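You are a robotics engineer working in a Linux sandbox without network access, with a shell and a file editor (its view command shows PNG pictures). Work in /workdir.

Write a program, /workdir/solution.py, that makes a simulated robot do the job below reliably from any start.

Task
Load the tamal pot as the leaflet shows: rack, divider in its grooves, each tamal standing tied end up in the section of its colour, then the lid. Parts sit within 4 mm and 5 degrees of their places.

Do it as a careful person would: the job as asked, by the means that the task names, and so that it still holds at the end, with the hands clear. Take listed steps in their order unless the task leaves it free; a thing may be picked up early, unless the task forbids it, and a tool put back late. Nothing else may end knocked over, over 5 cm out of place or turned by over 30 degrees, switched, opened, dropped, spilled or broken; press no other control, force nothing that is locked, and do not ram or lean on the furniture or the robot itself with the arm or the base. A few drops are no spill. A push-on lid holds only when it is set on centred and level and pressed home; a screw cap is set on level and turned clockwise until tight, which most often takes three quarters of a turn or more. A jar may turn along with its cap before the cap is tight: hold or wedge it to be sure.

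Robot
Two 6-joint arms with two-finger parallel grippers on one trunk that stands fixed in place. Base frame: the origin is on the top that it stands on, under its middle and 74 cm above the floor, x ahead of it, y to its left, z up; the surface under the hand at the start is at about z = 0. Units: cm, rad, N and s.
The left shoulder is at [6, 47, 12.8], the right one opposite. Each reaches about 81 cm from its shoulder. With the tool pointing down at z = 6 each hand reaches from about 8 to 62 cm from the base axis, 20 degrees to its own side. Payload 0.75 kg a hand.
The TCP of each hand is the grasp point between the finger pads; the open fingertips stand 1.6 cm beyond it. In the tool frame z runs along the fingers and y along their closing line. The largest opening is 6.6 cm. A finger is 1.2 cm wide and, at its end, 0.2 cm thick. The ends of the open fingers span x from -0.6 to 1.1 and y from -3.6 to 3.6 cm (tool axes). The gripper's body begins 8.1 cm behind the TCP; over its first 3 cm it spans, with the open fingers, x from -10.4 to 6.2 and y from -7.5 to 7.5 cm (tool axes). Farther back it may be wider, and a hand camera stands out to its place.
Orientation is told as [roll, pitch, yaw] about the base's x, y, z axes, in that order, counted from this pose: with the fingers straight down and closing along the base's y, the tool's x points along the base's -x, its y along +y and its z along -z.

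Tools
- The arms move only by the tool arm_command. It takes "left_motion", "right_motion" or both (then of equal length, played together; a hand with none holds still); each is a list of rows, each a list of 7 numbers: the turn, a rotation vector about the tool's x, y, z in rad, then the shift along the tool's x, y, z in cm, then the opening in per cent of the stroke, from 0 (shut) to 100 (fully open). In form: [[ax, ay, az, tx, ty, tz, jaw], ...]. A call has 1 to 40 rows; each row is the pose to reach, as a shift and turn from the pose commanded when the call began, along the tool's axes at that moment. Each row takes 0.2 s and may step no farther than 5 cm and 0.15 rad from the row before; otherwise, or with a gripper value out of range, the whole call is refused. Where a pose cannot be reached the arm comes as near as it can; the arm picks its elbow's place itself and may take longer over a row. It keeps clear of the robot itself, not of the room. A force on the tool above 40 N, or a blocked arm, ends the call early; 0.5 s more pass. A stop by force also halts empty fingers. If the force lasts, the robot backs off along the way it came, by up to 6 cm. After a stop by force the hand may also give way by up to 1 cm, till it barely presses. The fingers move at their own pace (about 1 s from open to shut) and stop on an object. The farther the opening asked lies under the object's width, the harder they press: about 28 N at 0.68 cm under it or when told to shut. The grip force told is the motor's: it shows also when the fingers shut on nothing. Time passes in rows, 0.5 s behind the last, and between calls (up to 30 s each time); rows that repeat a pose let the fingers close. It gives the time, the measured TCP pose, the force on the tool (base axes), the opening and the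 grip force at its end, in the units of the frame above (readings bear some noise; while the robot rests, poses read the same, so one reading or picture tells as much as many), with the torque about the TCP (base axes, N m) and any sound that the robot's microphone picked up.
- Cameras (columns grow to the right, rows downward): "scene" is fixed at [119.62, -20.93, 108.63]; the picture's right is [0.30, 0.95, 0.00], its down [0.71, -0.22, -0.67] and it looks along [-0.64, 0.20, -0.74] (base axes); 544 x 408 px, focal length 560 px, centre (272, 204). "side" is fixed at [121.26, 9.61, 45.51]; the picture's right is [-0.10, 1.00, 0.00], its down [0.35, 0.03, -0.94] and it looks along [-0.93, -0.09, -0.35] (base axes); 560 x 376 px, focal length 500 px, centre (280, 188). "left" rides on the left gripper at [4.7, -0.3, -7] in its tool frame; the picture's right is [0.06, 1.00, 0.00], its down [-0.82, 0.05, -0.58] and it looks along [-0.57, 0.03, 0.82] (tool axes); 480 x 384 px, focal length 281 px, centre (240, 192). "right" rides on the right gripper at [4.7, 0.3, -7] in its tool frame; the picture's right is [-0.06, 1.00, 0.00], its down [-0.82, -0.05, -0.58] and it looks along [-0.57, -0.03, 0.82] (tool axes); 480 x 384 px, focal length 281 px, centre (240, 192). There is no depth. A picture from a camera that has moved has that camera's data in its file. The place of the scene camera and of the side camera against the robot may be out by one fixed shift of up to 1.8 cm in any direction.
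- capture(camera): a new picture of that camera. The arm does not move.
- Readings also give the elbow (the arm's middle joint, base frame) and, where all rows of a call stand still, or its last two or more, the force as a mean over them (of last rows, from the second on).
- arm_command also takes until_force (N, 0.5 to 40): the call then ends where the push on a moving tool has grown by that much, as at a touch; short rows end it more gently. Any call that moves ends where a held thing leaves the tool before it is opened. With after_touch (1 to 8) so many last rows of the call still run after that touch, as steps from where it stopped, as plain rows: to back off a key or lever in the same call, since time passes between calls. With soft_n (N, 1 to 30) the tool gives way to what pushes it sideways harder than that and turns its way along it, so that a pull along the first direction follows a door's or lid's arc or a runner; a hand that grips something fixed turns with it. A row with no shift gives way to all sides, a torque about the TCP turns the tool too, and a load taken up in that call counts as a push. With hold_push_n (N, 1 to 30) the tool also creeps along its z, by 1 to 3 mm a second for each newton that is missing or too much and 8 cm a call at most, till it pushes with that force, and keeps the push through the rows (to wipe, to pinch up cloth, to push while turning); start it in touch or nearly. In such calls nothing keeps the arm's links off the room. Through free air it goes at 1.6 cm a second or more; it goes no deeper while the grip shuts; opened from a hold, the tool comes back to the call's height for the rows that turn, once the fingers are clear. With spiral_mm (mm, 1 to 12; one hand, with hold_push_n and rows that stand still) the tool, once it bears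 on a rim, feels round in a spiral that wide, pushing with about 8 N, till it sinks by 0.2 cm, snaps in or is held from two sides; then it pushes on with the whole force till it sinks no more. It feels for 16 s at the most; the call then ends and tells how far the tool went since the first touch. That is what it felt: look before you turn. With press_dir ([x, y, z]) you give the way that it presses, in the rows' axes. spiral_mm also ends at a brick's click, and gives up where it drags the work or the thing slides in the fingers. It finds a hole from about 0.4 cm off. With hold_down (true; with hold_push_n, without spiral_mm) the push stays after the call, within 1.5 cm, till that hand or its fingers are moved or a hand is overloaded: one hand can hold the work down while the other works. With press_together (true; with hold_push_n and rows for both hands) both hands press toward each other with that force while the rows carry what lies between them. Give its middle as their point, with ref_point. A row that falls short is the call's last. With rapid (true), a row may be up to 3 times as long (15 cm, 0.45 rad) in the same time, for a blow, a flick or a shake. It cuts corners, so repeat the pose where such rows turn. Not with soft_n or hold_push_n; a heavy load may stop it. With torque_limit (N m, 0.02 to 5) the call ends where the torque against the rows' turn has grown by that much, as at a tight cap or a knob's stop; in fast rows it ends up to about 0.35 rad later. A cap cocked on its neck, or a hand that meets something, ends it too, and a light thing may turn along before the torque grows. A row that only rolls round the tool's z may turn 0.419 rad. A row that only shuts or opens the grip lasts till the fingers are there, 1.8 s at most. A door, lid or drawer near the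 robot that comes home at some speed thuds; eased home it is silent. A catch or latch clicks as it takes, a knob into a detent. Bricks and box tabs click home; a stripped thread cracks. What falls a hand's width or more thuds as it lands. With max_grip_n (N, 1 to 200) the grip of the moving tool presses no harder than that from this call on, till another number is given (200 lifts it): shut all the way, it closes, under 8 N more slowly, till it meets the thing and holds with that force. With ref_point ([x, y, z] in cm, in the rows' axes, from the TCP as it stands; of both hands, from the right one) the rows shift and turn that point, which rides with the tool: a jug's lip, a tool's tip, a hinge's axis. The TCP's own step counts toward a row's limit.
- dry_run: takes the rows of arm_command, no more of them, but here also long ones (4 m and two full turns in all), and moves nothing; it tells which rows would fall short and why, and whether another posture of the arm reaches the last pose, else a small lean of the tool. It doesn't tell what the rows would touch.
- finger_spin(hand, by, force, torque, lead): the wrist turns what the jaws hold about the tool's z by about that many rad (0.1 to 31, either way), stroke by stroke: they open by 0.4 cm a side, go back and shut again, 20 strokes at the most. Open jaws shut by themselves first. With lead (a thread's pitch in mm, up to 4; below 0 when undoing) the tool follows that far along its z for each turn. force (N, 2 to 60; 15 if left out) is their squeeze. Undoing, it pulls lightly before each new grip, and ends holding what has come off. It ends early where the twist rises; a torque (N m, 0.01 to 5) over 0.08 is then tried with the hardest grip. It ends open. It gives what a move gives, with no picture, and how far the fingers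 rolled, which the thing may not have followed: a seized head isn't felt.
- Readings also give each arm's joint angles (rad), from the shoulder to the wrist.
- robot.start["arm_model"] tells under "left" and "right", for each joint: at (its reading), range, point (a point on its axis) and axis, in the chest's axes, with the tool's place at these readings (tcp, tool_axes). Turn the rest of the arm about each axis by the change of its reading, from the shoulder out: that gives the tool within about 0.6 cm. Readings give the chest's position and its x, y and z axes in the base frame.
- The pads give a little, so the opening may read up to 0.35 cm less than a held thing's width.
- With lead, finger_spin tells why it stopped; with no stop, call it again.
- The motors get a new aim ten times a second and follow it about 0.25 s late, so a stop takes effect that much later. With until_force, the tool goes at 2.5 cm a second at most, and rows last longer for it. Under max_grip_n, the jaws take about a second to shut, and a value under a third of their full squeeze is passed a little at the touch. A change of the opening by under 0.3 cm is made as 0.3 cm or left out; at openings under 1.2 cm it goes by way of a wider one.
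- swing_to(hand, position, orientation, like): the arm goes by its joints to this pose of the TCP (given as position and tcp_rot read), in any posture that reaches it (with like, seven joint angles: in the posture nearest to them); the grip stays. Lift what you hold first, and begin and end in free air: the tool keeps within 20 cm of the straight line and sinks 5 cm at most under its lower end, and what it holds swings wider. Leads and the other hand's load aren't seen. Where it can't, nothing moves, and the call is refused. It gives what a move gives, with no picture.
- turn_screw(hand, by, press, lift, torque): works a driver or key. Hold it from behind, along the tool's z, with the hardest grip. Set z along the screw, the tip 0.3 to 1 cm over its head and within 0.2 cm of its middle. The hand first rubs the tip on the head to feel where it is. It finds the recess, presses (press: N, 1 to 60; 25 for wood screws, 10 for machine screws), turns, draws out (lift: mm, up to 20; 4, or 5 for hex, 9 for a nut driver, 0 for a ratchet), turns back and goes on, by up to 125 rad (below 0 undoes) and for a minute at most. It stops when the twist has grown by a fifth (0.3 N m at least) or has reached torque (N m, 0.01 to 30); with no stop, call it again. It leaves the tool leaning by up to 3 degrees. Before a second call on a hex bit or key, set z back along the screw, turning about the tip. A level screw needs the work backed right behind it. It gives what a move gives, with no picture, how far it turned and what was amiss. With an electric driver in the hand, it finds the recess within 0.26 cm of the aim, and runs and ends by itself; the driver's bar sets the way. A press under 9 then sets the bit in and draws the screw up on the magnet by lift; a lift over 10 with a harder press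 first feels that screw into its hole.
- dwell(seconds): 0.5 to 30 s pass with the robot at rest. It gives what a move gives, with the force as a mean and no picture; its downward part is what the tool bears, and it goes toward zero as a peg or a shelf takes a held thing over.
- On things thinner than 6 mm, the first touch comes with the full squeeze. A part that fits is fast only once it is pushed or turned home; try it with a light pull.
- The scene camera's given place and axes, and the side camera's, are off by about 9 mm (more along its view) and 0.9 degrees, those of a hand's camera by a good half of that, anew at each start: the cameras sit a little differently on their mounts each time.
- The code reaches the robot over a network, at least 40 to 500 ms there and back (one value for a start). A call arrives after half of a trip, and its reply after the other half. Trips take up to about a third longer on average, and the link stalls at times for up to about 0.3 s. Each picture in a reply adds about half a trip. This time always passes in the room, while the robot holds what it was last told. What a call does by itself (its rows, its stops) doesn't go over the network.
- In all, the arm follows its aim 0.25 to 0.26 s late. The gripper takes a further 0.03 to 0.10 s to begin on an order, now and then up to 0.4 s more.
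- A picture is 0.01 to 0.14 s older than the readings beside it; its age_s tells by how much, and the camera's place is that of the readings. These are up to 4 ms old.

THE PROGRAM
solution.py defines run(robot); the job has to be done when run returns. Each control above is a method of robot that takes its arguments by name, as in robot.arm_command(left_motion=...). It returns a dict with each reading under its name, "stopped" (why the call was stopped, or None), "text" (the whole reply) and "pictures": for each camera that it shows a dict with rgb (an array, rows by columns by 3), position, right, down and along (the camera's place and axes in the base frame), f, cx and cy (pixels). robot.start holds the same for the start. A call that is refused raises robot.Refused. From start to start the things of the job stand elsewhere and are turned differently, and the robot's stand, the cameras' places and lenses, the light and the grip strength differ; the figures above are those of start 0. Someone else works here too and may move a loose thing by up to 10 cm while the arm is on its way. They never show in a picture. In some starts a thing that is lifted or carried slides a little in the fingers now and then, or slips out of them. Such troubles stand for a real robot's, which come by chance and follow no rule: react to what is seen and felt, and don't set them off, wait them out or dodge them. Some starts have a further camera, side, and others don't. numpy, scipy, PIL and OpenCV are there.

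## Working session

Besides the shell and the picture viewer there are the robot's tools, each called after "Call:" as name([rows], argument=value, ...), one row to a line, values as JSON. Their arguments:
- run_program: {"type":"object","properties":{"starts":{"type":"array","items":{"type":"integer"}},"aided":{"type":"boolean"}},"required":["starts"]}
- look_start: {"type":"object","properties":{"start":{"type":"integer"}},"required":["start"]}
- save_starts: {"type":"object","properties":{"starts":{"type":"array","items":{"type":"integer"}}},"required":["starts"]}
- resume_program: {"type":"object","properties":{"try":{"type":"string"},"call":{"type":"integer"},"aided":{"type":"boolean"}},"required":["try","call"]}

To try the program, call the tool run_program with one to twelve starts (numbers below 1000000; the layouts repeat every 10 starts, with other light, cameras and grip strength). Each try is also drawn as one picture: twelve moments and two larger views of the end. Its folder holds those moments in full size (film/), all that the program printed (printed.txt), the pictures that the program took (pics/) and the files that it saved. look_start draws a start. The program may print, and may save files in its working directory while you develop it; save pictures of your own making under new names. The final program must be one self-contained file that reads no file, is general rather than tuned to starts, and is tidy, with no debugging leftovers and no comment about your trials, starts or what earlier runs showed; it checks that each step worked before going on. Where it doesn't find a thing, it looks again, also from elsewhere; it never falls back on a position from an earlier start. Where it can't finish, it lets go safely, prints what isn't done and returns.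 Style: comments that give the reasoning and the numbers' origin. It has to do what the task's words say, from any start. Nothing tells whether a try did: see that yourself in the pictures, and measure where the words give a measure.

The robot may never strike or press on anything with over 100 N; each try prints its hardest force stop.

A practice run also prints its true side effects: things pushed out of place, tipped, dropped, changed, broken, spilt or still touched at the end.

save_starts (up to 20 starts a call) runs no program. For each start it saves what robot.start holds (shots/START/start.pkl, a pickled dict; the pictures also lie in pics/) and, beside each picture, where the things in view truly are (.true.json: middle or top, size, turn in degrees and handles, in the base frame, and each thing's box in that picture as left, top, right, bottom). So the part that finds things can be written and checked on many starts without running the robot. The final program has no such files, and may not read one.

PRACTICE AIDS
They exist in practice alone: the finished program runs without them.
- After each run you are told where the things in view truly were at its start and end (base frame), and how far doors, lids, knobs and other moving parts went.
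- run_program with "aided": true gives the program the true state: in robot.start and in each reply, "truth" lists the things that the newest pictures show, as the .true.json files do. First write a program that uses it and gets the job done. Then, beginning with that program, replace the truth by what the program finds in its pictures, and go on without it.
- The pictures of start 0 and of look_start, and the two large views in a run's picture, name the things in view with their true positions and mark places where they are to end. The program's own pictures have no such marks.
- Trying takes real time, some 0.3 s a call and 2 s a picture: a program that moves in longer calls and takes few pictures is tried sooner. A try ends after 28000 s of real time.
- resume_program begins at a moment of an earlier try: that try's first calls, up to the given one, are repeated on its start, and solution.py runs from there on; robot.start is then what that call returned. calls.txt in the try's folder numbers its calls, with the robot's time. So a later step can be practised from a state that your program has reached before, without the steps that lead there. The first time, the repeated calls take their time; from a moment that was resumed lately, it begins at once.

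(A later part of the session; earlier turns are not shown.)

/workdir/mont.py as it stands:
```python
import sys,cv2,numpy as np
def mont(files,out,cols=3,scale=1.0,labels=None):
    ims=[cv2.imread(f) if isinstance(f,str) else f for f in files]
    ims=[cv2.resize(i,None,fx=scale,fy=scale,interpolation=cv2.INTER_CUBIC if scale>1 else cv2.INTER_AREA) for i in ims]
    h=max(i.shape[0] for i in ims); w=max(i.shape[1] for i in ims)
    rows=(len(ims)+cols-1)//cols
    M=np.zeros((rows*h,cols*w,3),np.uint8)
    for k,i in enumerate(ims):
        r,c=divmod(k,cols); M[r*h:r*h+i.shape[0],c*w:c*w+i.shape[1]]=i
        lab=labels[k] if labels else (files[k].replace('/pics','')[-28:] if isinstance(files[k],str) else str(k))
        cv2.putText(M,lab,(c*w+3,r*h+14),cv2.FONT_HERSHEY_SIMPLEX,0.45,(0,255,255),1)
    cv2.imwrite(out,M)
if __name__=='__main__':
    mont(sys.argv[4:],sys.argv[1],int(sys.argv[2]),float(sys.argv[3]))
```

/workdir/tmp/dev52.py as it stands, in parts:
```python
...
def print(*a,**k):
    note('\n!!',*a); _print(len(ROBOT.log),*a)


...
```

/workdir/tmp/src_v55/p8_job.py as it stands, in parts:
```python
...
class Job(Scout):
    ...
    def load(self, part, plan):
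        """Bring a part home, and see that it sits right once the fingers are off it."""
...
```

```bash
cd /workdir && sed -n 1,215p src/p3_shapes.py
```

```text
# ---------------------------------------------------------------- the things' shapes

# How a piece of outline shows. For the steps, "inside" is the side away from its outward vector.
# A husk has an edge and patches of its colour; for these two, the colour's number is added.
ANY, DARK, BRIGHT, REDDISH, GREENISH, LINE, HUSK_EDGE, DOT, HUSK = 0, 1, 2, 3, 4, 5, 6, 9, 10
COLOURS = ("green", "red", "pink")          # the leaflet's order; also anticlockwise round the pot


class Outline:
    """Points of a thing's outline with their tangent, outward vector, kind and the curve they belong to."""

    def __init__(self, curves):
        self.points, self.tangents, self.outward = (
            np.vstack([np.broadcast_to(c[k], c[0].shape) for c in curves]) for k in range(3))
        self.kind = np.concatenate([np.full(len(c[0]), c[3]) for c in curves])
        self.curve = np.concatenate([np.full(len(c[0]), i) for i, c in enumerate(curves)])

    def keep(self, mask):
        for name, value in vars(self).items():
            setattr(self, name, value[mask])
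        return self


def ring(radius, z, angles):
    a = np.radians(angles)
    return np.c_[radius * np.cos(a), radius * np.sin(a), np.full(len(a), z)]


def arc(radius, z, count, out, up, kind, start=0.0, end=360.0):
    """A level arc; its outward vector has the parts out (radial) and up."""
    angles = start + (end - start) * (np.arange(count) + 0.5) / count
    return ring(radius, z, angles), ring(1, 0, angles + 90), ring(out, up, angles), kind


def stroke(a, b, count, outward, kind):
    a, b = np.array(a, float), np.array(b, float)
    return a + (b - a) * (np.arange(count)[:, None] + 0.5) / count, b - a, np.array(outward, float), kind


def dots(points, kind=DOT):
    return np.array(points, float), np.array([1.0, 0, 0]), np.array([0, 1.0, 0]), kind


def flanks(eye, radius, low, high, count, kind):
    """The two sides of an upright cylinder, as seen from the eye."""
    half = np.degrees(np.arccos(min(1.0, radius / norm(eye[:2]))))
    sides = [heading(bearing(eye) + sign * half) for sign in (-1, 1)]
    return [stroke(radius * s + low * UP, radius * s + high * UP, count, s, kind) for s in sides]


def facing(eye, radius):
    """The span of bearings in which the outer side of an upright cylinder faces the eye."""
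    half = np.degrees(np.arccos(min(1.0, radius / norm(eye[:2]))))
    return bearing(eye) - half, bearing(eye) + half


class Thing:
    """A thing of known shape. Its origin is the middle of its foot.

    Its dimensions were measured once from hand-camera pictures; where it stands is never assumed.
    TUBES (radius, bottom, top), DISCS (radius, height) and PLATES (bearing, length, height) lie
    just inside its surface and tell what it hides from view. BULK (x, y, top, radius) lists
    upright cylinders that cover it, for the arms to avoid.
    """
    TUBES = DISCS = PLATES = BULK = ()
    SYMMETRY = 0.0          # the turn after which it looks the same; 0 for a round thing
    SPAN = 7.0              # how far out the marks lie that show its turn
    GIRTH = 6.0             # two things' middles stand at least the sum of this apart
    GROUND = BOARD
    ROUGH = 0.04            # how far its true outline strays from the one drawn here
    SCORE, SHARE = 0.3, 0.45    # the least that a true sighting reaches in the search and in the fit
    CHANCE = 0.5            # more than a false one scores anywhere in a hand camera's picture

    def __init__(self, name):
        self.name, self.frame = name, None
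        self.first = self.origin = None     # the poses that it was first and last taken from
        self.tries = 0          # at moving it; one that has failed isn't repeated quite alike

    @property
    def pose(self):
        return self.frame.pose

    @property
    def aside(self):
        """The turn (degrees) of this try's viewpoints."""
        return (0, 20, -20)[self.tries % 3]

    def middle(self, pose):
        return pose(self.HEIGHT / 2 * UP)

    def sunk(self, pose):
        """The height in its own frame up to which its outline isn't to be counted on."""
        return -np.inf

    def cylinders(self, pose):
        """Upright cylinders in the room that cover it at that pose."""
        bulk = np.array(self.BULK)
        return np.c_[pose(bulk[:, :3]) + UP * bulk[:, 3:] * np.sin(np.radians(pose.tilt)), bulk[:, 3]]

    def first_hit(self, eye, rays):
        """At what multiple of each ray from the eye this thing is met; infinite where it is missed."""
        first = np.full(len(rays), np.inf)

        def meet(s, within):
            s = np.nan_to_num(s, nan=-1.0, posinf=-1.0, neginf=-1.0)
            np.minimum(first, s, out=first, where=(s > 0) & within(eye + s[:, None] * rays))

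        with np.errstate(divide="ignore", invalid="ignore"):
            for radius, low, high in self.TUBES:
                a, b = np.sum(rays[:, :2] ** 2, axis=1), rays[:, :2] @ eye[:2]
                root = np.sqrt(b ** 2 - a * (eye[:2] @ eye[:2] - radius ** 2))
                for s in ((-b - root) / a, (-b + root) / a):
                    meet(s, lambda at: (at[:, 2] > low) & (at[:, 2] < high))
            for radius, z in self.DISCS:
                meet((z - eye[2]) / rays[:, 2], lambda at: norm(at[:, :2]) < radius)
            for angle, length, high in self.PLATES:
                along, across = heading(angle), heading(angle + 90)
                meet(-(eye @ across) / (rays @ across),
                     lambda at: (at @ along > 0) & (at @ along < length) & (at[:, 2] > 0) & (at[:, 2] < high))
        return first

    def hides(self, eye, points):
        return (1 - self.first_hit(eye, points - eye)) * norm(points - eye) > 0.3


# A step on the way into the pot: the height of the part's foot in the pot's frame, its shift (cm) and
# tilt (degrees) away from the fingers, the radius of its circling, whether it is counted from the
# rack's post instead of the seat, and whether the cameras check it.
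Stage = collections.namedtuple("Stage", "height shift tilt circle on_post watched", defaults=(0, 0, 0, False, True))


class Part(Thing):
    """A thing that goes into the pot, and how it is handled."""
    PINCH = HOLD_YAW = None     # the point between the pads, and the hand's heading, in its own frame
    HOLD_TURNS = range(0, 360, 15)      # turns of that grip which are as good
    LEANS = (15, 25, 35, 45)    # of the hand, the best first
    GAPS = OPENING = None       # the fingers' least and greatest gap on it, and their gap on the way there and back
    FORCE = 200.0               # no limit
    WOBBLE = 0.17               # how far it may turn against the pads' faces from one look to the next
    HOVER, LIFT = 4.5, 2.5      # straight down onto it from above its top, and straight up with it
    STAGES = ()                 # the first is clear of all in the way, the last just above its seat
    ATTEMPTS = 10               # at going through them, before it is put back
    REST = None                 # its foot's height in the pot's frame when it is home
    HANG = 0.4                  # it has caught on something if it stays that far above a stage
    AIM, PLAY = 0.18, 0.22      # how near to its line it is brought before it sinks, and before the fingers open
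    PAD = np.array([0.4, 0.0, 0.4])     # the point of the tool's frame that is brought to PINCH: the pads' middle

    def hold(self, turned, lean, pinch):
        R = tool_axes(self.HOLD_YAW, lean)
        return Pose(turn_z(turned)) @ Pose(R, pinch - R @ self.PAD)

    def holds(self):
        """Tool poses in its frame, each with its cost."""
        for turned, (rank, lean) in itertools.product(self.HOLD_TURNS, enumerate(self.LEANS)):
            yield self.hold(turned, lean, self.PINCH), 0.1 * ((rank - self.tries) % len(self.LEANS))

    def hover(self, pose, hold):
        """The tool's pose drawn up from a hold, in the plane of its fingers, till their tips are above the part."""
        tool = pose @ hold
        way = UP - tool.R[:, 1] * tool.R[2, 1]
        least = self.HOVER + 4 * np.sin(np.radians(pose.tilt))     # the camera has to take in all of a lying part
        return tool.shifted(way / way[2] * max(least, self.cylinders(pose)[:, 2].max() + 2.4 - tool.t[2]))

    def opening(self, hold):
        return self.OPENING

    def seats(self, yaw, hold):
        """Its right poses in the pot's frame, for a part that now has that yaw there."""
        return [Pose(turn_z(yaw + by), self.REST * UP) for by in (0, -60, 60)]

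    def is_home(self, pose):
        """The task allows 4 mm and 5 degrees; a little is left for the measuring error."""
        return norm(pose.t[:2]) < 0.34 and abs(pose.t[2] - self.REST) < 0.3 and pose.tilt < 3


class Pot(Thing):
    """x points to the middle of the green band; the grooves lie midway between the bands."""
    SYMMETRY = 360.0
    HEIGHT, BEAD, BEAD_Z, FLOOR = 11.5, 8.93, 11.44, 0.4
    BAND_R, BAND_LOW, BAND_HIGH, BAND_HALF = 8.49, 9.05, 11.29, 45.1
    TUBES = ((8.65, 0.0, 11.5),)
    BULK = ([(0, 0, FLOOR, BEAD)] + [(*p, 1.0) for p in ring(9.4, 11.6, np.arange(0, 360, 10))]
            + [(x, y, 10.5, 2) for x in (-2, 2) for y in (-10, 10)])       # floor, wall and handles

    def outline(self, eye):
        curves = [arc(self.BEAD, self.BEAD_Z, 60, 1, 0, ANY)]
        for k, colour in enumerate(COLOURS):
            kind = GREENISH if colour == "green" else REDDISH
            start, end = 120 * k - self.BAND_HALF, 120 * k + self.BAND_HALF
            curves += [arc(self.BAND_R, self.BAND_HIGH, 18, 0, 1, kind, start, end),
                       arc(self.BAND_R, self.BAND_LOW, 18, 0, -1, kind, start, end)]
            for angle, side in ((start, -90), (end, 90)):
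                at = self.BAND_R * heading(angle)
                curves.append(stroke(at + (self.BAND_LOW + 0.3) * UP, at + (self.BAND_HIGH - 0.3) * UP, 4,
                                     heading(angle + side), kind))
        outline = Outline(curves)
        # A band shows only from well inside its wall's plane.
        square_on = np.sum(unit(eye - outline.points) * -unit(outline.points * [1, 1, 0]), axis=1) > 0.15
        return outline.keep(square_on | (outline.curve == 0))


class Rack(Part):
    SYMMETRY = 60.0
    DECK, RADIUS, POST, HEIGHT = 2.64, 7.78, 0.4, 12.5
    HOLES = (2.17, 4.19, 6.21)      # rings of 6, 12 and 18
    TUBES, DISCS = ((0.38, 2.6, 12.4),), ((7.6, 2.55),)
    BULK = ((0, 0, DECK, RADIUS), (0, 0, HEIGHT, POST))
    PINCH, HOLD_YAW, GAPS, OPENING, WOBBLE = (0, 0, 11.0), 0, (0.5, 0.95), 3.2, 0.5
    STAGES, REST, PLAY = (Stage(12.8), Stage(6.5), Stage(1.4)), Pot.FLOOR, 0.13

    def seats(self, yaw, hold):
        """Any turn would fit; it is laid square, with a row of holes in line with the pot's handles."""
        return super().seats(yaw + wrap(90 - yaw, self.SYMMETRY), hold)
```

```bash
cd /workdir && P=runs/057_start90/pics; python3 mont.py tmp/m.png 3 1.0 $P/140_right.png $P/142_right.png $P/145_right.png $P/164_right.png $P/172_right.png $P/193_right.png $P/239_right.png $P/256_right.png $P/261_right.png; sed -n 215,300p src/p3_shapes.py
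```

```text
        return super().seats(yaw + wrap(90 - yaw, self.SYMMETRY), hold)

    def outline(self, eye):
        holes = [ring(r, self.DECK, np.arange(0, 360, 60 / (k + 1))) for k, r in enumerate(self.HOLES)]
        return Outline([dots(np.vstack(holes)), arc(self.RADIUS, self.DECK, 30, 1, 0, ANY)]
                       + flanks(eye, self.POST, 6.0, self.HEIGHT - 0.5, 6, ANY))


class Divider(Part):
    """x runs along a vane."""
    SYMMETRY, GIRTH = 120.0, 2.0
    LENGTH, VANE, HUB, HEIGHT = 8.46, 7.4, 0.88, 9.2
    TUBES, PLATES = ((0.8, 0.0, 9.15),), tuple((a, 8.35, 7.3) for a in (0, 120, 240))
    BULK = [(0, 0, HEIGHT, HUB)] + [(*p, 0.6) for r in range(2, 9) for p in ring(r, 7.4, (0, 120, 240))]
    # Flat pads on a vane fix its turn, which the round hub would not.
    PINCH, HOLD_YAW, HOLD_TURNS, LEANS = (2.3, 0, 6.7), 180, (0, 120, 240), (25, 30, 20, 35, 15)
    GAPS, OPENING = (0.04, 0.35), 2.2
    # The hub meets the post at 12.9, the vanes meet the rim at 11.5 and the grooves at 9.95, each with about
    # 1.2 mm of play, which is the arm's own scatter. It circles onto the post and into the grooves. At the
    # rim it dips the two far vanes in first, leans them on the wall, and so brings the near one in.
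    STAGES = (Stage(13.8, -0.04, on_post=True), Stage(12.35, -0.04, circle=0.1, on_post=True),
              Stage(12.2, -0.25, 4, watched=False), Stage(11.25, -0.25, 4), Stage(11.25, 0.3, 4, watched=False),
              Stage(10.7, 0.15), Stage(9.0, circle=0.1), Stage(4.2))
    REST, AIM = Pot.FLOOR + Rack.DECK, 0.09

    def seats(self, yaw, hold):
        return [Pose(turn_z(groove), self.REST * UP) for groove in (60, 180, 300)]

    def is_home(self, pose):
        return super().is_home(pose) and abs(wrap(pose.yaw - 60, 120)) < 3

    def outline(self, eye):
        curves = [dots([self.HEIGHT * UP]), arc(self.HUB, self.HEIGHT, 10, 1, 0, BRIGHT)]
        curves += flanks(eye, self.HUB, self.VANE + 0.2, self.HEIGHT - 0.3, 3, ANY)
        for angle in (0, 120, 240):
            way, across = heading(angle), heading(angle + 90)
            face = 0.1 * across * np.sign(eye @ across)
            tip = self.LENGTH * way
            curves += [stroke(1.2 * way + self.VANE * UP, tip + self.VANE * UP, 12, across, LINE),
                       stroke(tip + 0.3 * UP, tip + (self.VANE - 0.3) * UP, 8, way, ANY),
                       stroke(way + face, tip + face, 8, -UP, ANY)]
        return Outline(curves)


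class Lid(Part):
    FLANGE, FLANGE_Z, FOOT, SHOULDER, SHOULDER_Z = 8.82, 1.17, 8.14, 7.61, 4.08
    KNOB, KNOB_LOW, HEIGHT = 1.48, 6.12, 7.42
    TUBES = ((8.0, 0.1, 1.1), (7.8, 1.2, 2.5), (7.5, 2.5, 4.0), (1.2, 6.2, 7.3))
    DISCS = ((8.7, 1.1), (7.5, 3.95), (4.0, 5.0), (1.2, 7.3))
    BULK = ((0, 0, SHOULDER_Z + 0.4, FLANGE), (0, 0, 5.4, 5.5), (0, 0, HEIGHT, KNOB))
    # A flat hand reaches far with the upper arm held high; it has to hover low to keep the knob in view.
    PINCH, HOLD_YAW, LEANS, HOVER = (0, 0, 6.8), 0, (50, 55, 45, 60, 35, 25), 3.0
    GAPS, OPENING = (2.55, 3.4), 5.0
    STAGES, REST = (Stage(14.8), Stage(12.2)), 10.53

    def outline(self, eye):
        near = facing(eye, self.KNOB)
        return Outline([arc(self.FLANGE, self.FLANGE_Z, 48, 1, 0, ANY),
                        arc(self.FOOT, self.FLANGE_Z, 48, 1, 0, ANY),
                        arc(self.SHOULDER, self.SHOULDER_Z, 48, 1, 0, ANY),
                        arc(self.KNOB, self.KNOB_LOW, 8, 1, -1, DARK, *near),
                        arc(self.KNOB, self.HEIGHT, 10, 1, 1, DARK, near[1], near[0] + 360)]
                       + flanks(eye, self.KNOB, self.KNOB_LOW + 0.2, self.HEIGHT - 0.2, 3, DARK))


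class Tamal(Part):
    """x runs along the wider side. All sections are rounded boxes of the same proportions."""
    SYMMETRY, SPAN, GIRTH, ROUGH, SCORE, SHARE, CHANCE = 180.0, 0.5, 2.2, 0.09, 0.22, 0.38, 0.32
    HEIGHT, FRILL, TIE, TIE_Z, SLIM = 10.1, 1.05, 0.85, 9.0, np.array([1.0, 0.85, 1.0])
    PROFILE = ((0.0, 1.5), (0.8, 1.66), (2.5, 1.7), (4.5, 1.65), (6.0, 1.6), (7.0, 1.48), (7.6, 1.34), (8.8, 0.87))
    POCKET = 2.0            # how deep it stands in the tray
    TUBES, DISCS = ((1.25, 0.3, 6.8), (0.7, 6.8, 10.0)), ((1.05, 10.1), (1.2, 6.6))
    BULK = [(0, 0, z, 1.7) for z in (1.5, 3.5, 5.5, 7.5)] + [(0, 0, 10.3, 1.35)]
    # The fingertips take its shoulder across the wider side, which leaves room for its neighbours in
    # a row. The force stays below the 7 N that dent food.
    PINCH, PAD = (0, 0, 8.25), np.array([0.45, 0.0, 1.25])
    HOLD_YAW, HOLD_TURNS, LEANS = 90, (0, 180), (15, 20, 10, 25, 30, 0, 35)
    GAPS, OPENING, FORCE, HOVER, LIFT = (1.7, 3.8), 3.8, 6.5, 3.5, 11.5
    # Down in the pot, its neighbours and their mirror images confuse its outline, so it goes by feel there.
    STAGES, ATTEMPTS, REST, HANG = (Stage(14.6), Stage(4.3, watched=False)), 3, Divider.REST, 0.8
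    # The leaflet's row of three, from the section's middle line; about 5 mm from each other and the vanes.
    SLOTS = ((4.62, -3.42), (3.9, 0.0), (4.62, 3.42))

    def __init__(self, colour):
        super().__init__(colour + " tamal")
        self.colour, self.number = colour, COLOURS.index(colour)
```

View /workdir/tmp/m.png

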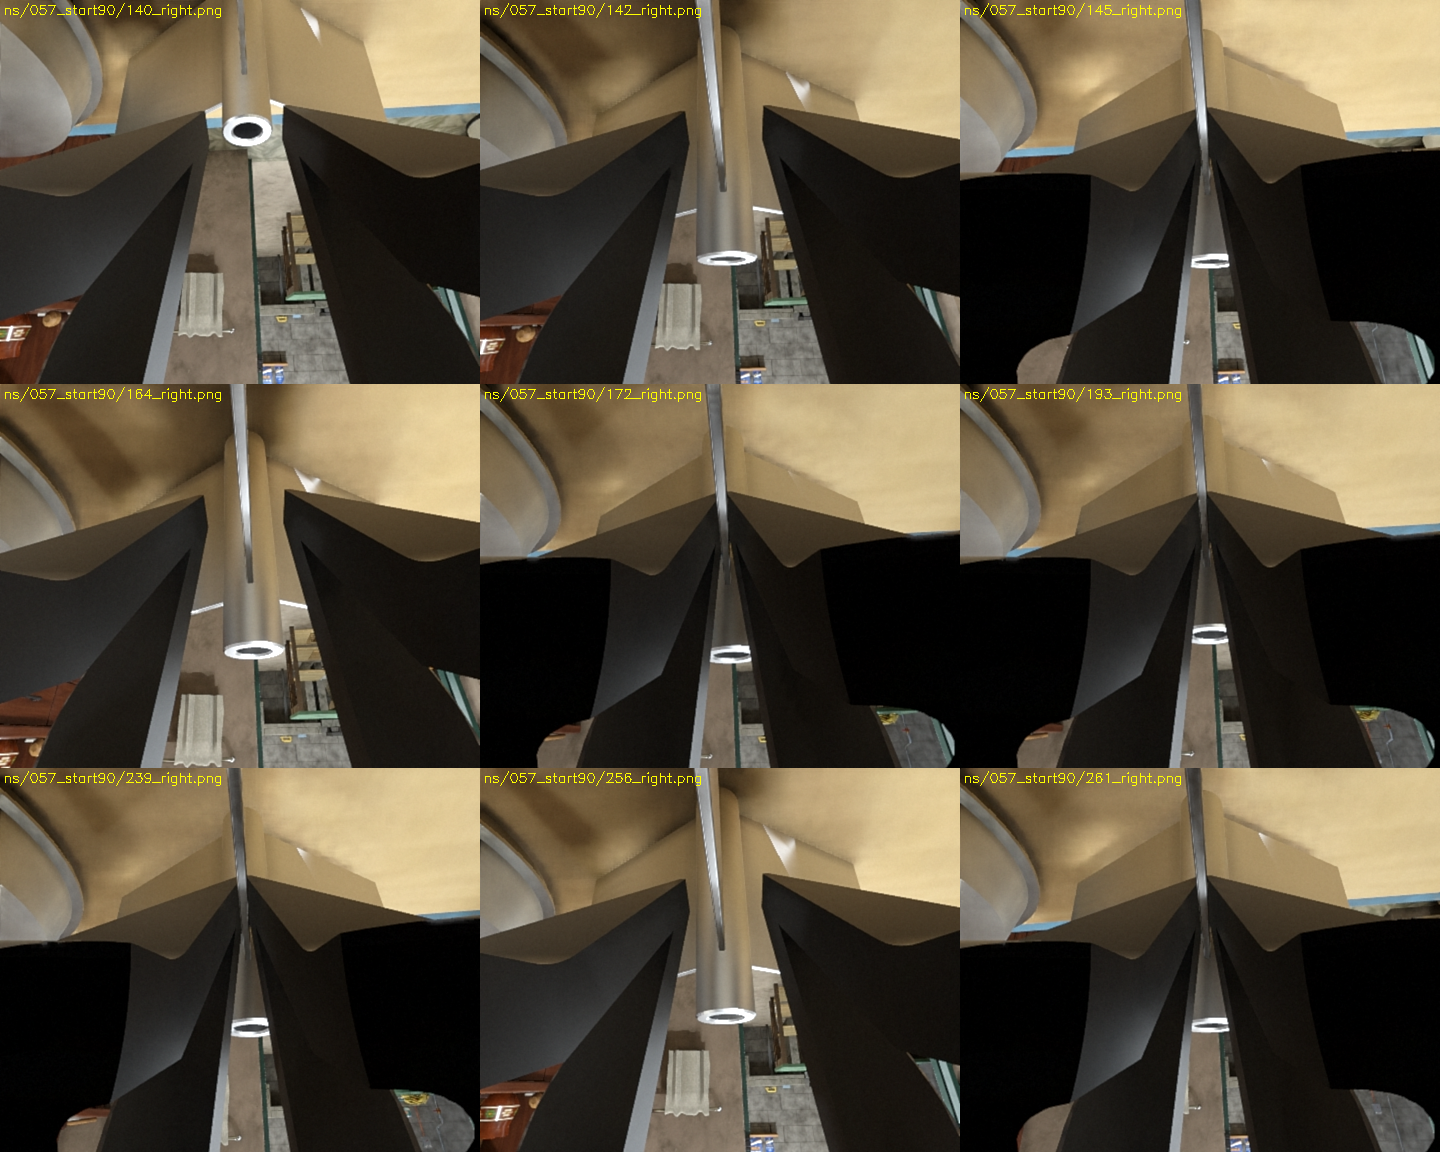

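```bash
cd /workdir && cat mk.sh && ./mk.sh && cat dev/pr.sh && sed -n 1,260p src/p4_sight.py
```

```text
#!/bin/sh
# mk.sh [file...]: sources + given files + logging wrapper
cd /workdir; cat src/p[1-9]*.py "$@" dev/note.py dev/wrap.py > solution.py
#!/bin/sh
# pr.sh RUN from to : compact log
f=$(ls -d /workdir/runs/$1* | head -1)
awk -v a=${2:-0} -v b=${3:-99999} '{ if ($1 ~ /^[0-9]+$/) n=$1; if (n>=a && n<=b) print }' $f/notes.txt | sed -E 's/\|see d[0-9.]* sc[0-9.]* +(pot|rack) sh0.[6-9][0-9]* su[0-4][0-9.]* +//g; s/\|glance [a-z]+ 0.[5-9][0-9]* //g; s/(divider|rack|lid|[a-z]+ tamal) sh/sh/g; s/Beginning anew: //; s/  +/ /g' | grep -vE '^[0-9]+ *$' | cut -c1-${W:-260}


# ---------------------------------------------------------------- pictures

def sample(image, at):
    """Bilinear samples at pixel places (..., n, 2)."""
    at = np.asarray(at, np.float32)
    flat = at.reshape(-1, at.shape[-2], 2)
    values = cv2.remap(image, flat[..., 0], flat[..., 1], cv2.INTER_LINEAR, borderMode=cv2.BORDER_REPLICATE)
    return values.reshape(*at.shape[:-1], -1)


def blur(image, sigma):
    return cv2.GaussianBlur(image, (0, 0), sigma)


def chroma(rgb):
    """Red and blue against green, with the cameras' tone curve undone, so that shade changes neither."""
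    logs = np.log(rgb + 0.02) + 2.5 * rgb
    return logs[..., ::2] - logs[..., 1:2]


def step_strength(slope, kind):
    """How much a slope of (grey, blush, warmth) along the outward normal looks like that kind of step."""
    if kind == ANY:
        return norm(slope)
    channel, sign = {DARK: (0, 1), BRIGHT: (0, -1), REDDISH: (1, -1), GREENISH: (1, 1)}[kind]
    return sign * slope[..., channel]


Still = collections.namedtuple("Still", "pose")
Match = collections.namedtuple("Match", "score pose pictures")


class Picture:
    # Grey; blush, which is about zero on steel and on wood whatever the light's cast, above zero on
    # red and pink and below on green; and warmth, which tells wood from steel.
    CHANNELS = np.array([[0.33, 0.34, 0.33], [0.85, -1.35, 0.5], [0.7, 0.0, -0.7]], np.float32)
    FAINT = 0.008       # the least slope per pixel that is not grain, with mid grey at 0.5

    def __init__(self, data, camera, fingers=None):
        self.data, self.camera, self.fingers = data, camera, fingers
        self.f, self.centre = data["f"], np.array([data["cx"], data["cy"]]) - 0.5
        self.rgb = data["rgb"].astype(np.float32) / 255
        self.size = np.array(self.rgb.shape[1::-1])
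        self.channels = blur(self.rgb @ self.CHANNELS.T, 0.6) * np.float32(0.75 / np.percentile(self.rgb, 90))
        self.wood, self.maps = np.median(camera.wood, axis=0).astype(np.float32), {}

    def still(self):
        """Keep the picture good for searches after its camera has moved on."""
        self.clear(self.centre)
        self.camera = Still(self.camera.pose)
        return self

    def pixels(self, seen):
        """Pixel places of points in the camera's own frame."""
        return self.f * seen[..., :2] / np.maximum(seen[..., 2:], 0.3) + self.centre

    def project(self, points):
        return self.pixels(self.camera.pose.inverse()(points))

    def clear(self, at, margin=4):
        """Which pixel places lie in the picture and off the fingers."""
        if "clear" not in self.maps:
            free = np.zeros(self.size[::-1], np.uint8)
            free[1:-1, 1:-1] = 1
            for solid in self.fingers.solids() if self.fingers else ():
                hull = cv2.convexHull(self.pixels(self.camera.local.inverse()(solid)).astype(np.int32))
                cv2.fillConvexPoly(free, hull, 0)
            self.maps["clear"] = cv2.erode(free, np.ones((2 * margin + 1,) * 2, np.uint8)) > 0
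        return self.maps["clear"][self.cells(at)]

    def cells(self, at):
        column, row = np.moveaxis(np.clip(np.rint(at), 0, self.size - 1).astype(int), -1, 0)
        return row, column

    def husks(self):
        """For each husk, from 0 to 1: how surely each pixel has its colour, and how well it may have it.

        Counted from the wood's, the chroma is about (-0.7, -0.15) for green, (1.25, 0.3) for red,
        (0.35, 0.65) for pink, (-0.4, 0.65) for steel and paper, and (-1.0, 1.0) for the table.
        """
        soft = blur(self.rgb, 1.0)
        red, blue = np.moveaxis(chroma(soft) - self.wood, -1, 0)
        blush = 0.85 * red + 0.52 * blue
        # Where the red channel clips, the blue one still tells red from pink; in full glare pink turns white.
        clipped = np.clip((soft[..., 0] - 0.93) / 0.05, 0, 1)
        deep = (1 - clipped) * (red - 0.3 * blue - 0.47) + clipped * (0.47 - blue)
        margins = ([np.minimum(-0.27 - blush, 0.55 - blue) - clipped] * 2,
                   [np.minimum(blush - 0.45, deep + doubt) for doubt in (0, 0.15)],
                   [np.minimum(blush - 0.25 + glare * clipped, -deep) for glare in (0.12, 0.5)])
        return [np.clip(0.5 + np.dstack(pair) / 0.18, 0, 1) for pair in margins]

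    def moved(self, image, way):
        """The image as it is that many pixels away from each pixel."""
        return cv2.warpAffine(image, np.float32([[1, 0, -way[0]], [0, 1, -way[1]]]), self.size)

    def darkness(self, radius):
        """How much darker each pixel is than all that surrounds it at a little over that radius."""
        size = 2 * int(np.ceil(1.3 * radius + 1.5)) + 1
        if ("dark", size) not in self.maps:
            grey = blur(self.channels[..., 0], max(0.5, 0.3 * radius))
            around = cv2.morphologyEx(grey, cv2.MORPH_CLOSE, cv2.getStructuringElement(cv2.MORPH_ELLIPSE, (size, size)))
            self.maps["dark", size] = 1 - grey / (around + 1e-3)
        return self.maps["dark", size]

    def likeness(self, kind, direction, slack):
        """From 0 to 255: an outline of that kind, with its normal in that sixteenth, passes within slack pixels."""
        if kind >= HUSK and (direction or slack):
            return self.likeness(kind, 0, 0)
        if (kind, direction, slack) not in self.maps:
            if "slopes" not in self.maps:
                soft = blur(self.channels, 0.7)
                self.maps["slopes"] = [cv2.Sobel(soft, -1, *d, scale=0.125) for d in ((1, 0), (0, 1))]
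            c, s = heading(direction * 22.5)[:2].astype(np.float32)
            dx, dy = self.maps["slopes"]
            if kind >= HUSK:
                match = self.husks[kind - HUSK][..., 1]
            elif kind == DOT:
                match = np.clip(self.darkness(direction) / 0.3, 0, 1)
            elif kind == LINE:
                sides = [self.moved(self.channels[..., 0], (k * c, k * s)) for k in (-2.5, 2.5)]
                ends = [self.moved(self.channels[..., 0], (-k * s, k * c)) for k in (-1.5, 1.5)]
                match = np.clip((np.minimum(*ends) - np.maximum(*sides)) / 0.05, 0, 1)
            elif kind >= HUSK_EDGE:
                inside, outside = (self.moved(self.husks[kind - HUSK_EDGE], (k * c, k * s)) for k in (-2.5, 1.5))
                match = (inside * (1 - outside)).max(axis=-1)
            else:
                across, along = step_strength(c * dx + s * dy, kind), step_strength(c * dy - s * dx, kind)
                match = np.maximum(across, 0) ** 2 / (across ** 2 + 6 * along ** 2 + (1.5 * self.FAINT) ** 2)
            square = np.ones((2 * slack + 1,) * 2, np.uint8)
            self.maps[kind, direction, slack] = cv2.dilate((255 * match + 0.5).astype(np.uint8), square)
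        return self.maps[kind, direction, slack]

    def find_edges(self, at, normals, kinds, reach):
        """For each place, the offset along its normal to the best edge of its kind, and that edge's strength."""
        offsets = np.arange(-reach - 2.5, reach + 2.6, 0.5)
        line = at[:, None] + offsets[None, :, None] * normals[:, None]
        beside = normals[:, None, ::-1] * [1, -1]
        profile = sum(sample(self.channels, line + k * beside) for k in (-1.5, 0, 1.5)) / 3
        slope = (profile[:, 7:-3] - profile[:, 3:-7]) / 2
        strength = np.zeros(slope.shape[:2])
        for kind in set(kinds):
            if kind == LINE:
                grey = profile[kinds == kind, :, 0]
                middle, left, right = grey[:, 5:-5], grey[:, :-10], grey[:, 10:]
                strength[kinds == kind] = (middle - (left + right) / 2) / 2 * (middle > np.maximum(left, right))
            elif kind >= HUSK_EDGE:
                # A bright background bleeds into the husk's colour, so the step tells the edge's place.
                husk = sample(self.husks[kind - HUSK_EDGE], line[kinds == kind])
                leaves = (husk[:, :-10] * (1 - 0.7 * husk[:, 8:-2])).max(axis=-1)
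                strength[kinds == kind] = (norm(slope[kinds == kind]) + self.FAINT) * leaves
            else:
                strength[kinds == kind] = step_strength(slope[kinds == kind], kind)
        offsets = offsets[6:-6]
        before, peak, after = strength[:, :-2], strength[:, 1:-1], strength[:, 2:]
        # Of several edges, a nearer one may be fainter.
        merit = np.where((peak >= before) & (peak > after), peak, 0) * np.exp(-(offsets / reach) ** 2)
        best = np.arange(len(at)), merit.argmax(axis=1)
        between = 0.25 * (before[best] - after[best]) / np.minimum(before[best] - 2 * peak[best] + after[best], -1e-9)
        return offsets[best[1]] + between, np.where(merit[best] > 0, peak[best], 0)

    def find_dots(self, at, radius):
        """The middle of the dark spot at each place, and how dark it is."""
        darkness = self.darkness(np.median(radius))
        steps = np.linspace(-1, 1, 11)
        disc = np.array([p for p in itertools.product(steps, steps) if np.hypot(*p) <= 1])
        window = disc * (1.2 * radius + 2)[:, None, None]
        for _ in range(4):
            values = sample(darkness, at[:, None] + window)[..., 0]
            depth = values.max(axis=1)
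            weight = np.maximum(values - 0.35 * depth[:, None], 0) + 1e-9
            at = at + np.einsum("nk,nkc->nc", weight, window) / weight.sum(axis=1)[:, None]
        return at, depth


class Sight:
    """Finds things in pictures by their outlines, and feeds what it measures to the belief."""
    HOLE = 0.35         # radius of the rack's holes, and about that of the hub's bore

    def __init__(self, belief, things, arms):
        self.belief, self.things, self.arms = belief, things, arms

    def hidden(self, picture, thing, points):
        """Which points lie behind the other things or behind an arm."""
        eye, hidden = picture.camera.pose.t, np.zeros(len(points), bool)
        for other in self.things:
            if other is not thing:
                into = other.pose.inverse()
                hidden |= other.hides(into(eye), into(points))
        for arm in self.arms:
            if arm.fingers is not picture.fingers:
                hidden |= passes(eye, points, arm.balls(arm.hand.q, arm.hand.gap) * [1, 1, 1, 0.85])
        return hidden

    def sample_wood(self, picture, pot):
        """Learn the camera's cast from the board round the pot, where it is neither dark nor in full glare."""
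        points = pot.pose(np.vstack([ring(radius, 0, np.arange(0, 360, 6)) for radius in (10, 11, 12, 13)]))
        at = picture.project(points)
        rgb = picture.rgb[picture.cells(at)]
        rgb = rgb[picture.clear(at) & ~self.hidden(picture, None, points) & (rgb[:, 0] > 0.3) & (rgb[:, 1] < 0.92)]
        red, blue = chroma(rgb).T
        # Where the red channel clips, it is taken at the wood's usual ratio to the blue one.
        picture.camera.wood = np.vstack([picture.camera.wood, np.c_[np.where(rgb[:, 0] > 0.96, -0.68 * blue, red), blue]])

    def visible(self, picture, thing, pose):
        """The part of the thing's outline, at that pose, which nothing known hides."""
        eye = pose.inverse()(picture.camera.pose.t)
        outline = thing.outline(eye)
        outline.keep(outline.points[:, 2] > thing.sunk(pose))
        return outline.keep(~thing.hides(eye, outline.points) & ~self.hidden(picture, thing, pose(outline.points)))

    @staticmethod
    def drawn(picture, outline, pose):
        """The outline's pixel places, outward normals and depths."""
        seen = picture.camera.pose.inverse() @ pose
        points = seen(outline.points)
        at = picture.pixels(points)
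        along = unit(picture.pixels(seen(outline.points + 0.01 * unit(outline.tangents))) - at)
        normals = along[:, ::-1] * [1, -1]
        outward = picture.pixels(seen(outline.points + 0.01 * outline.outward)) - at
        return at, normals * np.where(np.sum(normals * outward, axis=1) < 0, -1, 1)[:, None], points[:, 2]

    def scores(self, picture, thing, pose, shifts, slack):
        """How well the outline matches at each shift of that pose, from 0 to 1."""
        outline = self.visible(picture, thing, pose)
        if not len(outline.points):
            return np.zeros(len(shifts))
        _, normals, depth = self.drawn(picture, outline, pose)
        slack = max(slack, min(3, int(thing.ROUGH * picture.f / max(np.median(depth), 1))))
        at = picture.project(pose(outline.points)[:, None] + shifts)
        clear = np.ones(at.shape[:2], bool) if thing is picture.fingers else picture.clear(at)
        rows, columns = picture.cells(at)
        directions = np.rint(np.degrees(np.arctan2(normals[:, 1], normals[:, 0])) / 22.5).astype(int)
        directions %= np.where(np.isin(outline.kind, (ANY, LINE)), 8, 16)
        sizes = np.clip(np.rint(self.HOLE * picture.f / np.maximum(depth, 1)), 1, 12).astype(int)
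        directions = np.where(outline.kind < DOT, directions, sizes)
        match = np.zeros(clear.shape)
        for kind, direction in set(zip(outline.kind, directions)):
            i = (outline.kind == kind) & (directions == direction)
            match[i] = picture.likeness(kind, direction, slack)[rows[i], columns[i]] * clear[i] / 255
        # A few points that match by chance must not beat a whole outline.
        edge = outline.kind < HUSK
        score = match[edge].sum(axis=0) / (clear[edge].sum(axis=0) + 0.15 * edge.sum() + 8)
        return score if edge.all() else score * (match[~edge].sum(axis=0) + 0.5) / (clear[~edge].sum(axis=0) + 1)

    def search(self, picture, thing, pose, reach, swing=0.0, coarse=False, taken=()):
        """The best match within reach (cm) and swing (degrees) of a standing pose: (score, pose)."""
        per_pixel = norm(pose.t - picture.camera.pose.t) / picture.f
        while True:
            slack = int(np.clip(np.ceil(reach / per_pixel / 25), 1, 4)) + (coarse and thing.SYMMETRY == 360)
            step = 1.5 * slack * per_pixel
            line = np.arange(-np.ceil(reach / step), np.ceil(reach / step) + 1) * step
            shifts = np.array([(x, y, 0) for x in line for y in line if np.hypot(x, y) <= reach + step])
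            turn_step = np.degrees(1.3 * step / thing.SPAN)
            yaws = np.linspace(-swing, swing, 2 * int(np.ceil(swing / turn_step)) + 1)
            poses = [Pose(turn_z(yaw) @ pose.R, pose.t) for yaw in yaws]
            table = np.array([self.scores(picture, thing, p, shifts, slack) for p in poses])
            for other in taken:
```

Call:
run_program(starts=[90,92], aided=true)

```text
start 90: the program ran to its end; ended at 775 s after 360 calls; force stops 0; side effects: none; picture: runs/058_start90/film.png
truly, at the start (base frame, cm): steaming rack middle [42.8, -18.0, 7.5], turned 135.0 degrees; pot divider middle [50.2, 3.2, 5.8], turned -165.0 degrees; green tamal middle [13.4, 19.1, 6.4], turned 135.0 degrees; green tamal middle [22.6, 19.8, 6.4], turned 135.0 degrees; green tamal middle [4.2, 18.4, 6.4], turned 135.0 degrees; red tamal middle [14.1, 28.3, 6.4], turned 135.0 degrees; red tamal middle [12.7, 9.9, 6.4], turned 135.0 degrees; red tamal middle [17.7, 14.8, 6.4], turned 135.0 degrees; pink tamal middle [18.4, 24.0, 6.4], turned 135.0 degrees; pink tamal middle [9.2, 23.3, 6.4], turned 135.0 degrees; pink tamal middle [8.5, 14.1, 6.4], turned 135.0 degrees; domed lid middle [62.8, -16.8, 5.0], turned 135.0 degrees; tamal pot middle [27.9, -1.1, 7.0], turned 135.0 degrees; tamal work board middle [36.4, -0.4, 1.5], turned 135.0 degrees; leaflet middle [19.0, -25.7, 13.3], turned 140.0 degrees
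truly, at the end (base frame, cm): steaming rack middle [27.9, -1.2, 7.9], turned 135.0 degrees; pot divider middle [25.8, -0.7, 8.8], turned -105.0 degrees; green tamal middle [22.1, -2.2, 9.4], turned -135.0 degrees; green tamal middle [26.8, -6.7, 9.4], turned -135.0 degrees; green tamal middle [25.0, -4.0, 9.4], turned 46.0 degrees; red tamal middle [31.6, -2.3, 9.4], turned 165.0 degrees; red tamal middle [33.2, 0.8, 9.4], turned 166.0 degrees; red tamal middle [31.3, -5.7, 9.4], turned 165.0 degrees; pink tamal middle [29.9, 4.0, 9.4], turned -75.0 degrees; pink tamal middle [26.8, 2.6, 9.4], turned -76.0 degrees; pink tamal middle [23.4, 2.2, 9.4], turned 105.0 degrees; domed lid middle [27.9, -1.3, 15.6], turned 136.0 degrees; leaflet middle [19.0, -25.7, 13.3], turned 140.0 degrees; tamal pot middle [27.9, -1.2, 7.0], turned 135.0 degrees; tamal work board middle [36.4, -0.4, 1.5], turned 135.0 degrees
360 The pot is loaded and closed.
360 calls 360 cpu 163

start 92: the program ran to its end; ended at 916 s after 405 calls; force stops 0; side effects: none; picture: runs/058_start92/film.png
truly, at the start (base frame, cm): steaming rack middle [42.8, -18.0, 7.5], turned 135.0 degrees; pot divider middle [50.2, 3.2, 5.8], turned -165.0 degrees; green tamal middle [13.4, 19.1, 6.4], turned 135.0 degrees; green tamal middle [22.6, 19.8, 6.4], turned 135.0 degrees; green tamal middle [4.2, 18.4, 6.4], turned 135.0 degrees; red tamal middle [14.1, 28.3, 6.4], turned 135.0 degrees; red tamal middle [12.7, 9.9, 6.4], turned 135.0 degrees; red tamal middle [17.7, 14.8, 6.4], turned 135.0 degrees; pink tamal middle [18.4, 24.0, 6.4], turned 135.0 degrees; pink tamal middle [9.2, 23.3, 6.4], turned 135.0 degrees; pink tamal middle [8.5, 14.1, 6.4], turned 135.0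 degrees; domed lid middle [62.8, -16.8, 5.0], turned 135.0 degrees; tamal pot middle [28.0, -1.1, 7.0], turned 135.0 degrees; tamal work board middle [36.4, -0.4, 1.5], turned 135.0 degrees; leaflet middle [22.0, -28.2, 14.4], turned 119.0 degrees
truly, at the end (base frame, cm): steaming rack middle [28.0, -1.1, 7.9], turned 135.0 degrees; pot divider middle [26.0, -0.5, 8.8], turned -106.0 degrees; green tamal middle [22.4, -2.0, 9.4], turned 43.0 degrees; green tamal middle [27.2, -6.8, 9.4], turned -137.0 degrees; green tamal middle [25.3, -3.9, 9.4], turned 44.0 degrees; red tamal middle [31.7, -2.3, 9.4], turned 163.0 degrees; red tamal middle [33.6, 0.9, 9.4], turned 163.0 degrees; red tamal middle [31.7, -5.7, 9.4], turned 164.0 degrees; pink tamal middle [30.2, 4.3, 9.4], turned -78.0 degrees; pink tamal middle [27.1, 2.8, 9.4], turned -78.0 degrees; pink tamal middle [23.4, 2.5, 9.4], turned 104.0 degrees; domed lid middle [28.1, -1.1, 15.6], turned 136.0 degrees; leaflet middle [20.7, -28.3, 14.2], turned 119.0 degrees; tamal pot middle [28.0, -1.1, 7.0], turned 135.0 degrees; tamal work board middle [36.4, -0.4, 1.5], turned 135.0 degrees
32 Beginning anew: the rack is no longer where it was.
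405 The pot is loaded and closed.
405 calls 405 cpu 174
```

```bash
cd /workdir && W=200 dev/pr.sh 058_start90 70 135; OPENBLAS_NUM_THREADS=1 python3 - <<'E'
import pickle
D=pickle.load(open('runs/058_start92/log.pkl','rb'))
print(D.keys())
def leaf(r):
    t=r.get('truth') or []
    if isinstance(t,dict): t=[x for v in t.values() for x in (v if isinstance(v,list) else [v])]
    return [ (x.get('middle'),x.get('turn')) for x in t if 'leaflet' in str(x.get('name',x))]
print(leaf(D['start']))
last=None
for i,(name,k,r) in enumerate(D['log'],1):
    if not isinstance(r,dict): continue
    l=leaf(r)
    if l and l!=last: print(i,name,r.get('t'),l); last=l
    if i<8: print(' ',i,name,r.get('right_elbow'),r.get('right_position'),r.get('right_force'))
print(D['start'].get('right_elbow'),D['start'].get('right_position'))
E
```

```text
70 |see d0.12 sc0.58 sh0.87 su2.6 
72 |gap 0.11
74 |gap 0.11 |load sc0.50 ang0 [-0.09 0. 0.05] sh0.82 su0.8 
77 |gap 0.11 |load sc0.58 ang1 [-0.26 0. 0.15] sh0.80 su1.1 sh0.72 su2.4 |at [ 0.83 0.21 13.85] tilt [-2.03 0.83] yaw 179.0 [0.0, -1.9, -0.4]
78 |to [ 0.04 0.01 12.35]
81 |gap 0.11 |load sc0.60 ang0 [ 0. 0. -0.] sh0.83 su0.8 sh0.74 su1.3 |at [ 0.18 0.03 12.49] tilt [-0.37 0.02] yaw -180.0 [-0.4, -1.1, -0.7] |to [ 0.13 -0.21 12.2 ]
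82 |to [ 0.13 -0.21 11.25]
87 |gap 0.11 |load sc0.58 ang0 [ 0. 0. -0.] sh0.80 su0.6 sh0.79 su0.8 |at [ 0.24 -0.16 11.48] tilt [-2.38 3.26] yaw 180.0 [-0.2, -0.9, -1.7] |to [-0.16 0.26 11.25]
88 |to [-0.08 0.13 10.7 ]
91 |gap 0.11 |load sc0.59 ang0 [ 0. 0. -0.] sh0.89 su1.0 sh0.71 su0.9 |at [-0.04 0.16 10.71] tilt [-0.07 0.38] yaw -179.8 [0.5, -0.9, -0.2] |to [0. 0. 9.]
94 |gap 0.11 |load sc0.58 ang1 [ 0.05 -0. 0.09] sh0.85 su0.6 sh0.82 su1.2 |at [ 0.01 -0.07 9.03] tilt [-0.08 -0.04] yaw -179.8 [0.3, 1.0, -1.5] |to [0. 0. 4.2]
97 |gap 0.11 |load sc0.53 ang0 [-0.05 0. -0.09] sh0.79 su0.8 sh0.71 su1.6 |at [-0.02 -0.1 4.42] tilt [-0.14 0.14] yaw -179.8 [-1.0, 1.3, -0.5]
98 |land [-0.04 0.07 0.21]
99 |land [-0.03 0.06 0.05]
101 |see d0.06 sc0.30 pot NO |gap 0.11 |load sc0.57 ang0 [-0. 0. -0.] sh0.76 su0.8 sh0.88 su1.6 |at [0.02 0.05 3.16] tilt [-0.02 -0.19] yaw 179.9 [-0.5, 1.4, -1.1]
105 |see d0.23 sc0.60 sh0.73 su1.4 |see d0.15 sc0.71 sh0.73 su2.1 |home [0.25 0. 2.96] tilt [-0.59 0.54] yaw -179.4
== green tamal risk 5.4 left yaw -135 lean 30 seat 0 [22.04 19.74 1.21]
110 |see d0.37 sc0.65 sh0.91 su2.5 
113 |see d0.11 sc0.71 sh0.88 su1.4 
118 |gap 2.66
120 |gap 2.66 |load sc0.67 ang0 [-0.25 -0. 0.37] sh0.84 su1.9 
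123 |gap 2.66 |load sc0.66 ang0 [-0.05 -0. -0.09] sh0.81 su1.6 sh0.84 su1.8 |at [ 4.93 3.17 14.52] tilt [-0.52 0.41] yaw 0.1 [-0.7, 1.9, -2.4]
124 |to [4.62 3.42 4.3 ]
126 |land [-0. -0.15 0.14]
130 |see d0.23 sc0.57 sh0.86 su0.9 |see d0.23 sc0.55 sh0.87 su2.0 |home [4.63 3.16 3.1 ] tilt [-0.01 -0.3 ] yaw 0.9
== green tamal risk 4.8 left yaw 45 lean 30 seat 180 [ 3.69 18.42 1.18]
135 |see d0.37 sc0.70 sh0.89 su2.0 
dict_keys(['start', 'log'])
[(None, None)]
1 swing_to 25.6 [(None, None)]
  1 swing_to [18.99, -28.43, 33.3] [34.69, -5.96, 24.51] [0.9, 1.4, 0.1]
  2 swing_to [17.89, -29.89, 35.2] [33.71, -7.27, 23.91] [3.2, 5.4, 1.7]
  3 arm_command [11.8, -34.2, 40.0] [24.11, -7.34, 24.38] [1.0, 0.3, -0.2]
  4 capture None None None
  5 arm_command [5.2, -48.1, 43.4] [23.7, -16.71, 26.06] [0.4, 0.6, 0.3]
  6 capture None None None
  7 arm_command [7.4, -42.49, 43.0] [18.19, -11.91, 29.52] [-1.0, -1.9, -1.7]
[18.99, -28.43, 33.3] [34.65, -5.96, 24.55]
```

```bash
cd /workdir && OPENBLAS_NUM_THREADS=1 python3 - <<'E'
import pickle
D=pickle.load(open('runs/058_start92/log.pkl','rb'))
t=D['start'].get('truth'); print(type(t)); print([x for x in t if 'leaflet' in str(x)])
def leaf(r):
    t=r.get('truth') or []
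    return [ {k:v for k,v in x.items() if k not in('box',)} for x in t if 'leaflet' in str(x)][:1]
last=None
for i,(name,k,r) in enumerate(D['log'],1):
    if not isinstance(r,dict): continue
    l=leaf(r)
    if l and l!=last: print(i,name,r.get('t'),l); last=l
E
ls runs/058_start92/pics | head -20
```

```text
<class 'list'>
[{'name': 'leaflet', 'centre': [22.0, -28.2, 14.4], 'size': [42.0, 19.3, 26.5], 'yaw': 119.0, 'tilt': 3, 'foot_top_z': [0.0, 28.7]}]
1 swing_to 25.6 [{'name': 'leaflet', 'centre': [22.0, -28.2, 14.4], 'size': [42.0, 19.3, 26.5], 'yaw': 119.0, 'tilt': 3, 'foot_top_z': [0.0, 28.7]}]
29 arm_command 113.9 [{'name': 'leaflet', 'centre': [20.7, -28.3, 14.2], 'size': [42.0, 19.3, 26.5], 'yaw': 119.0, 'tilt': 6, 'foot_top_z': [0.0, 28.5]}]
000_left.json
000_left.png
000_right.json
000_right.png
000_scene.json
000_scene.png
000_side.json
000_side.png
006_right.json
006_right.png
008_right.json
008_right.png
011_right.json
011_right.png
014_left.json
014_left.png
016_left.json
016_left.png
019_left.json
019_left.png
```

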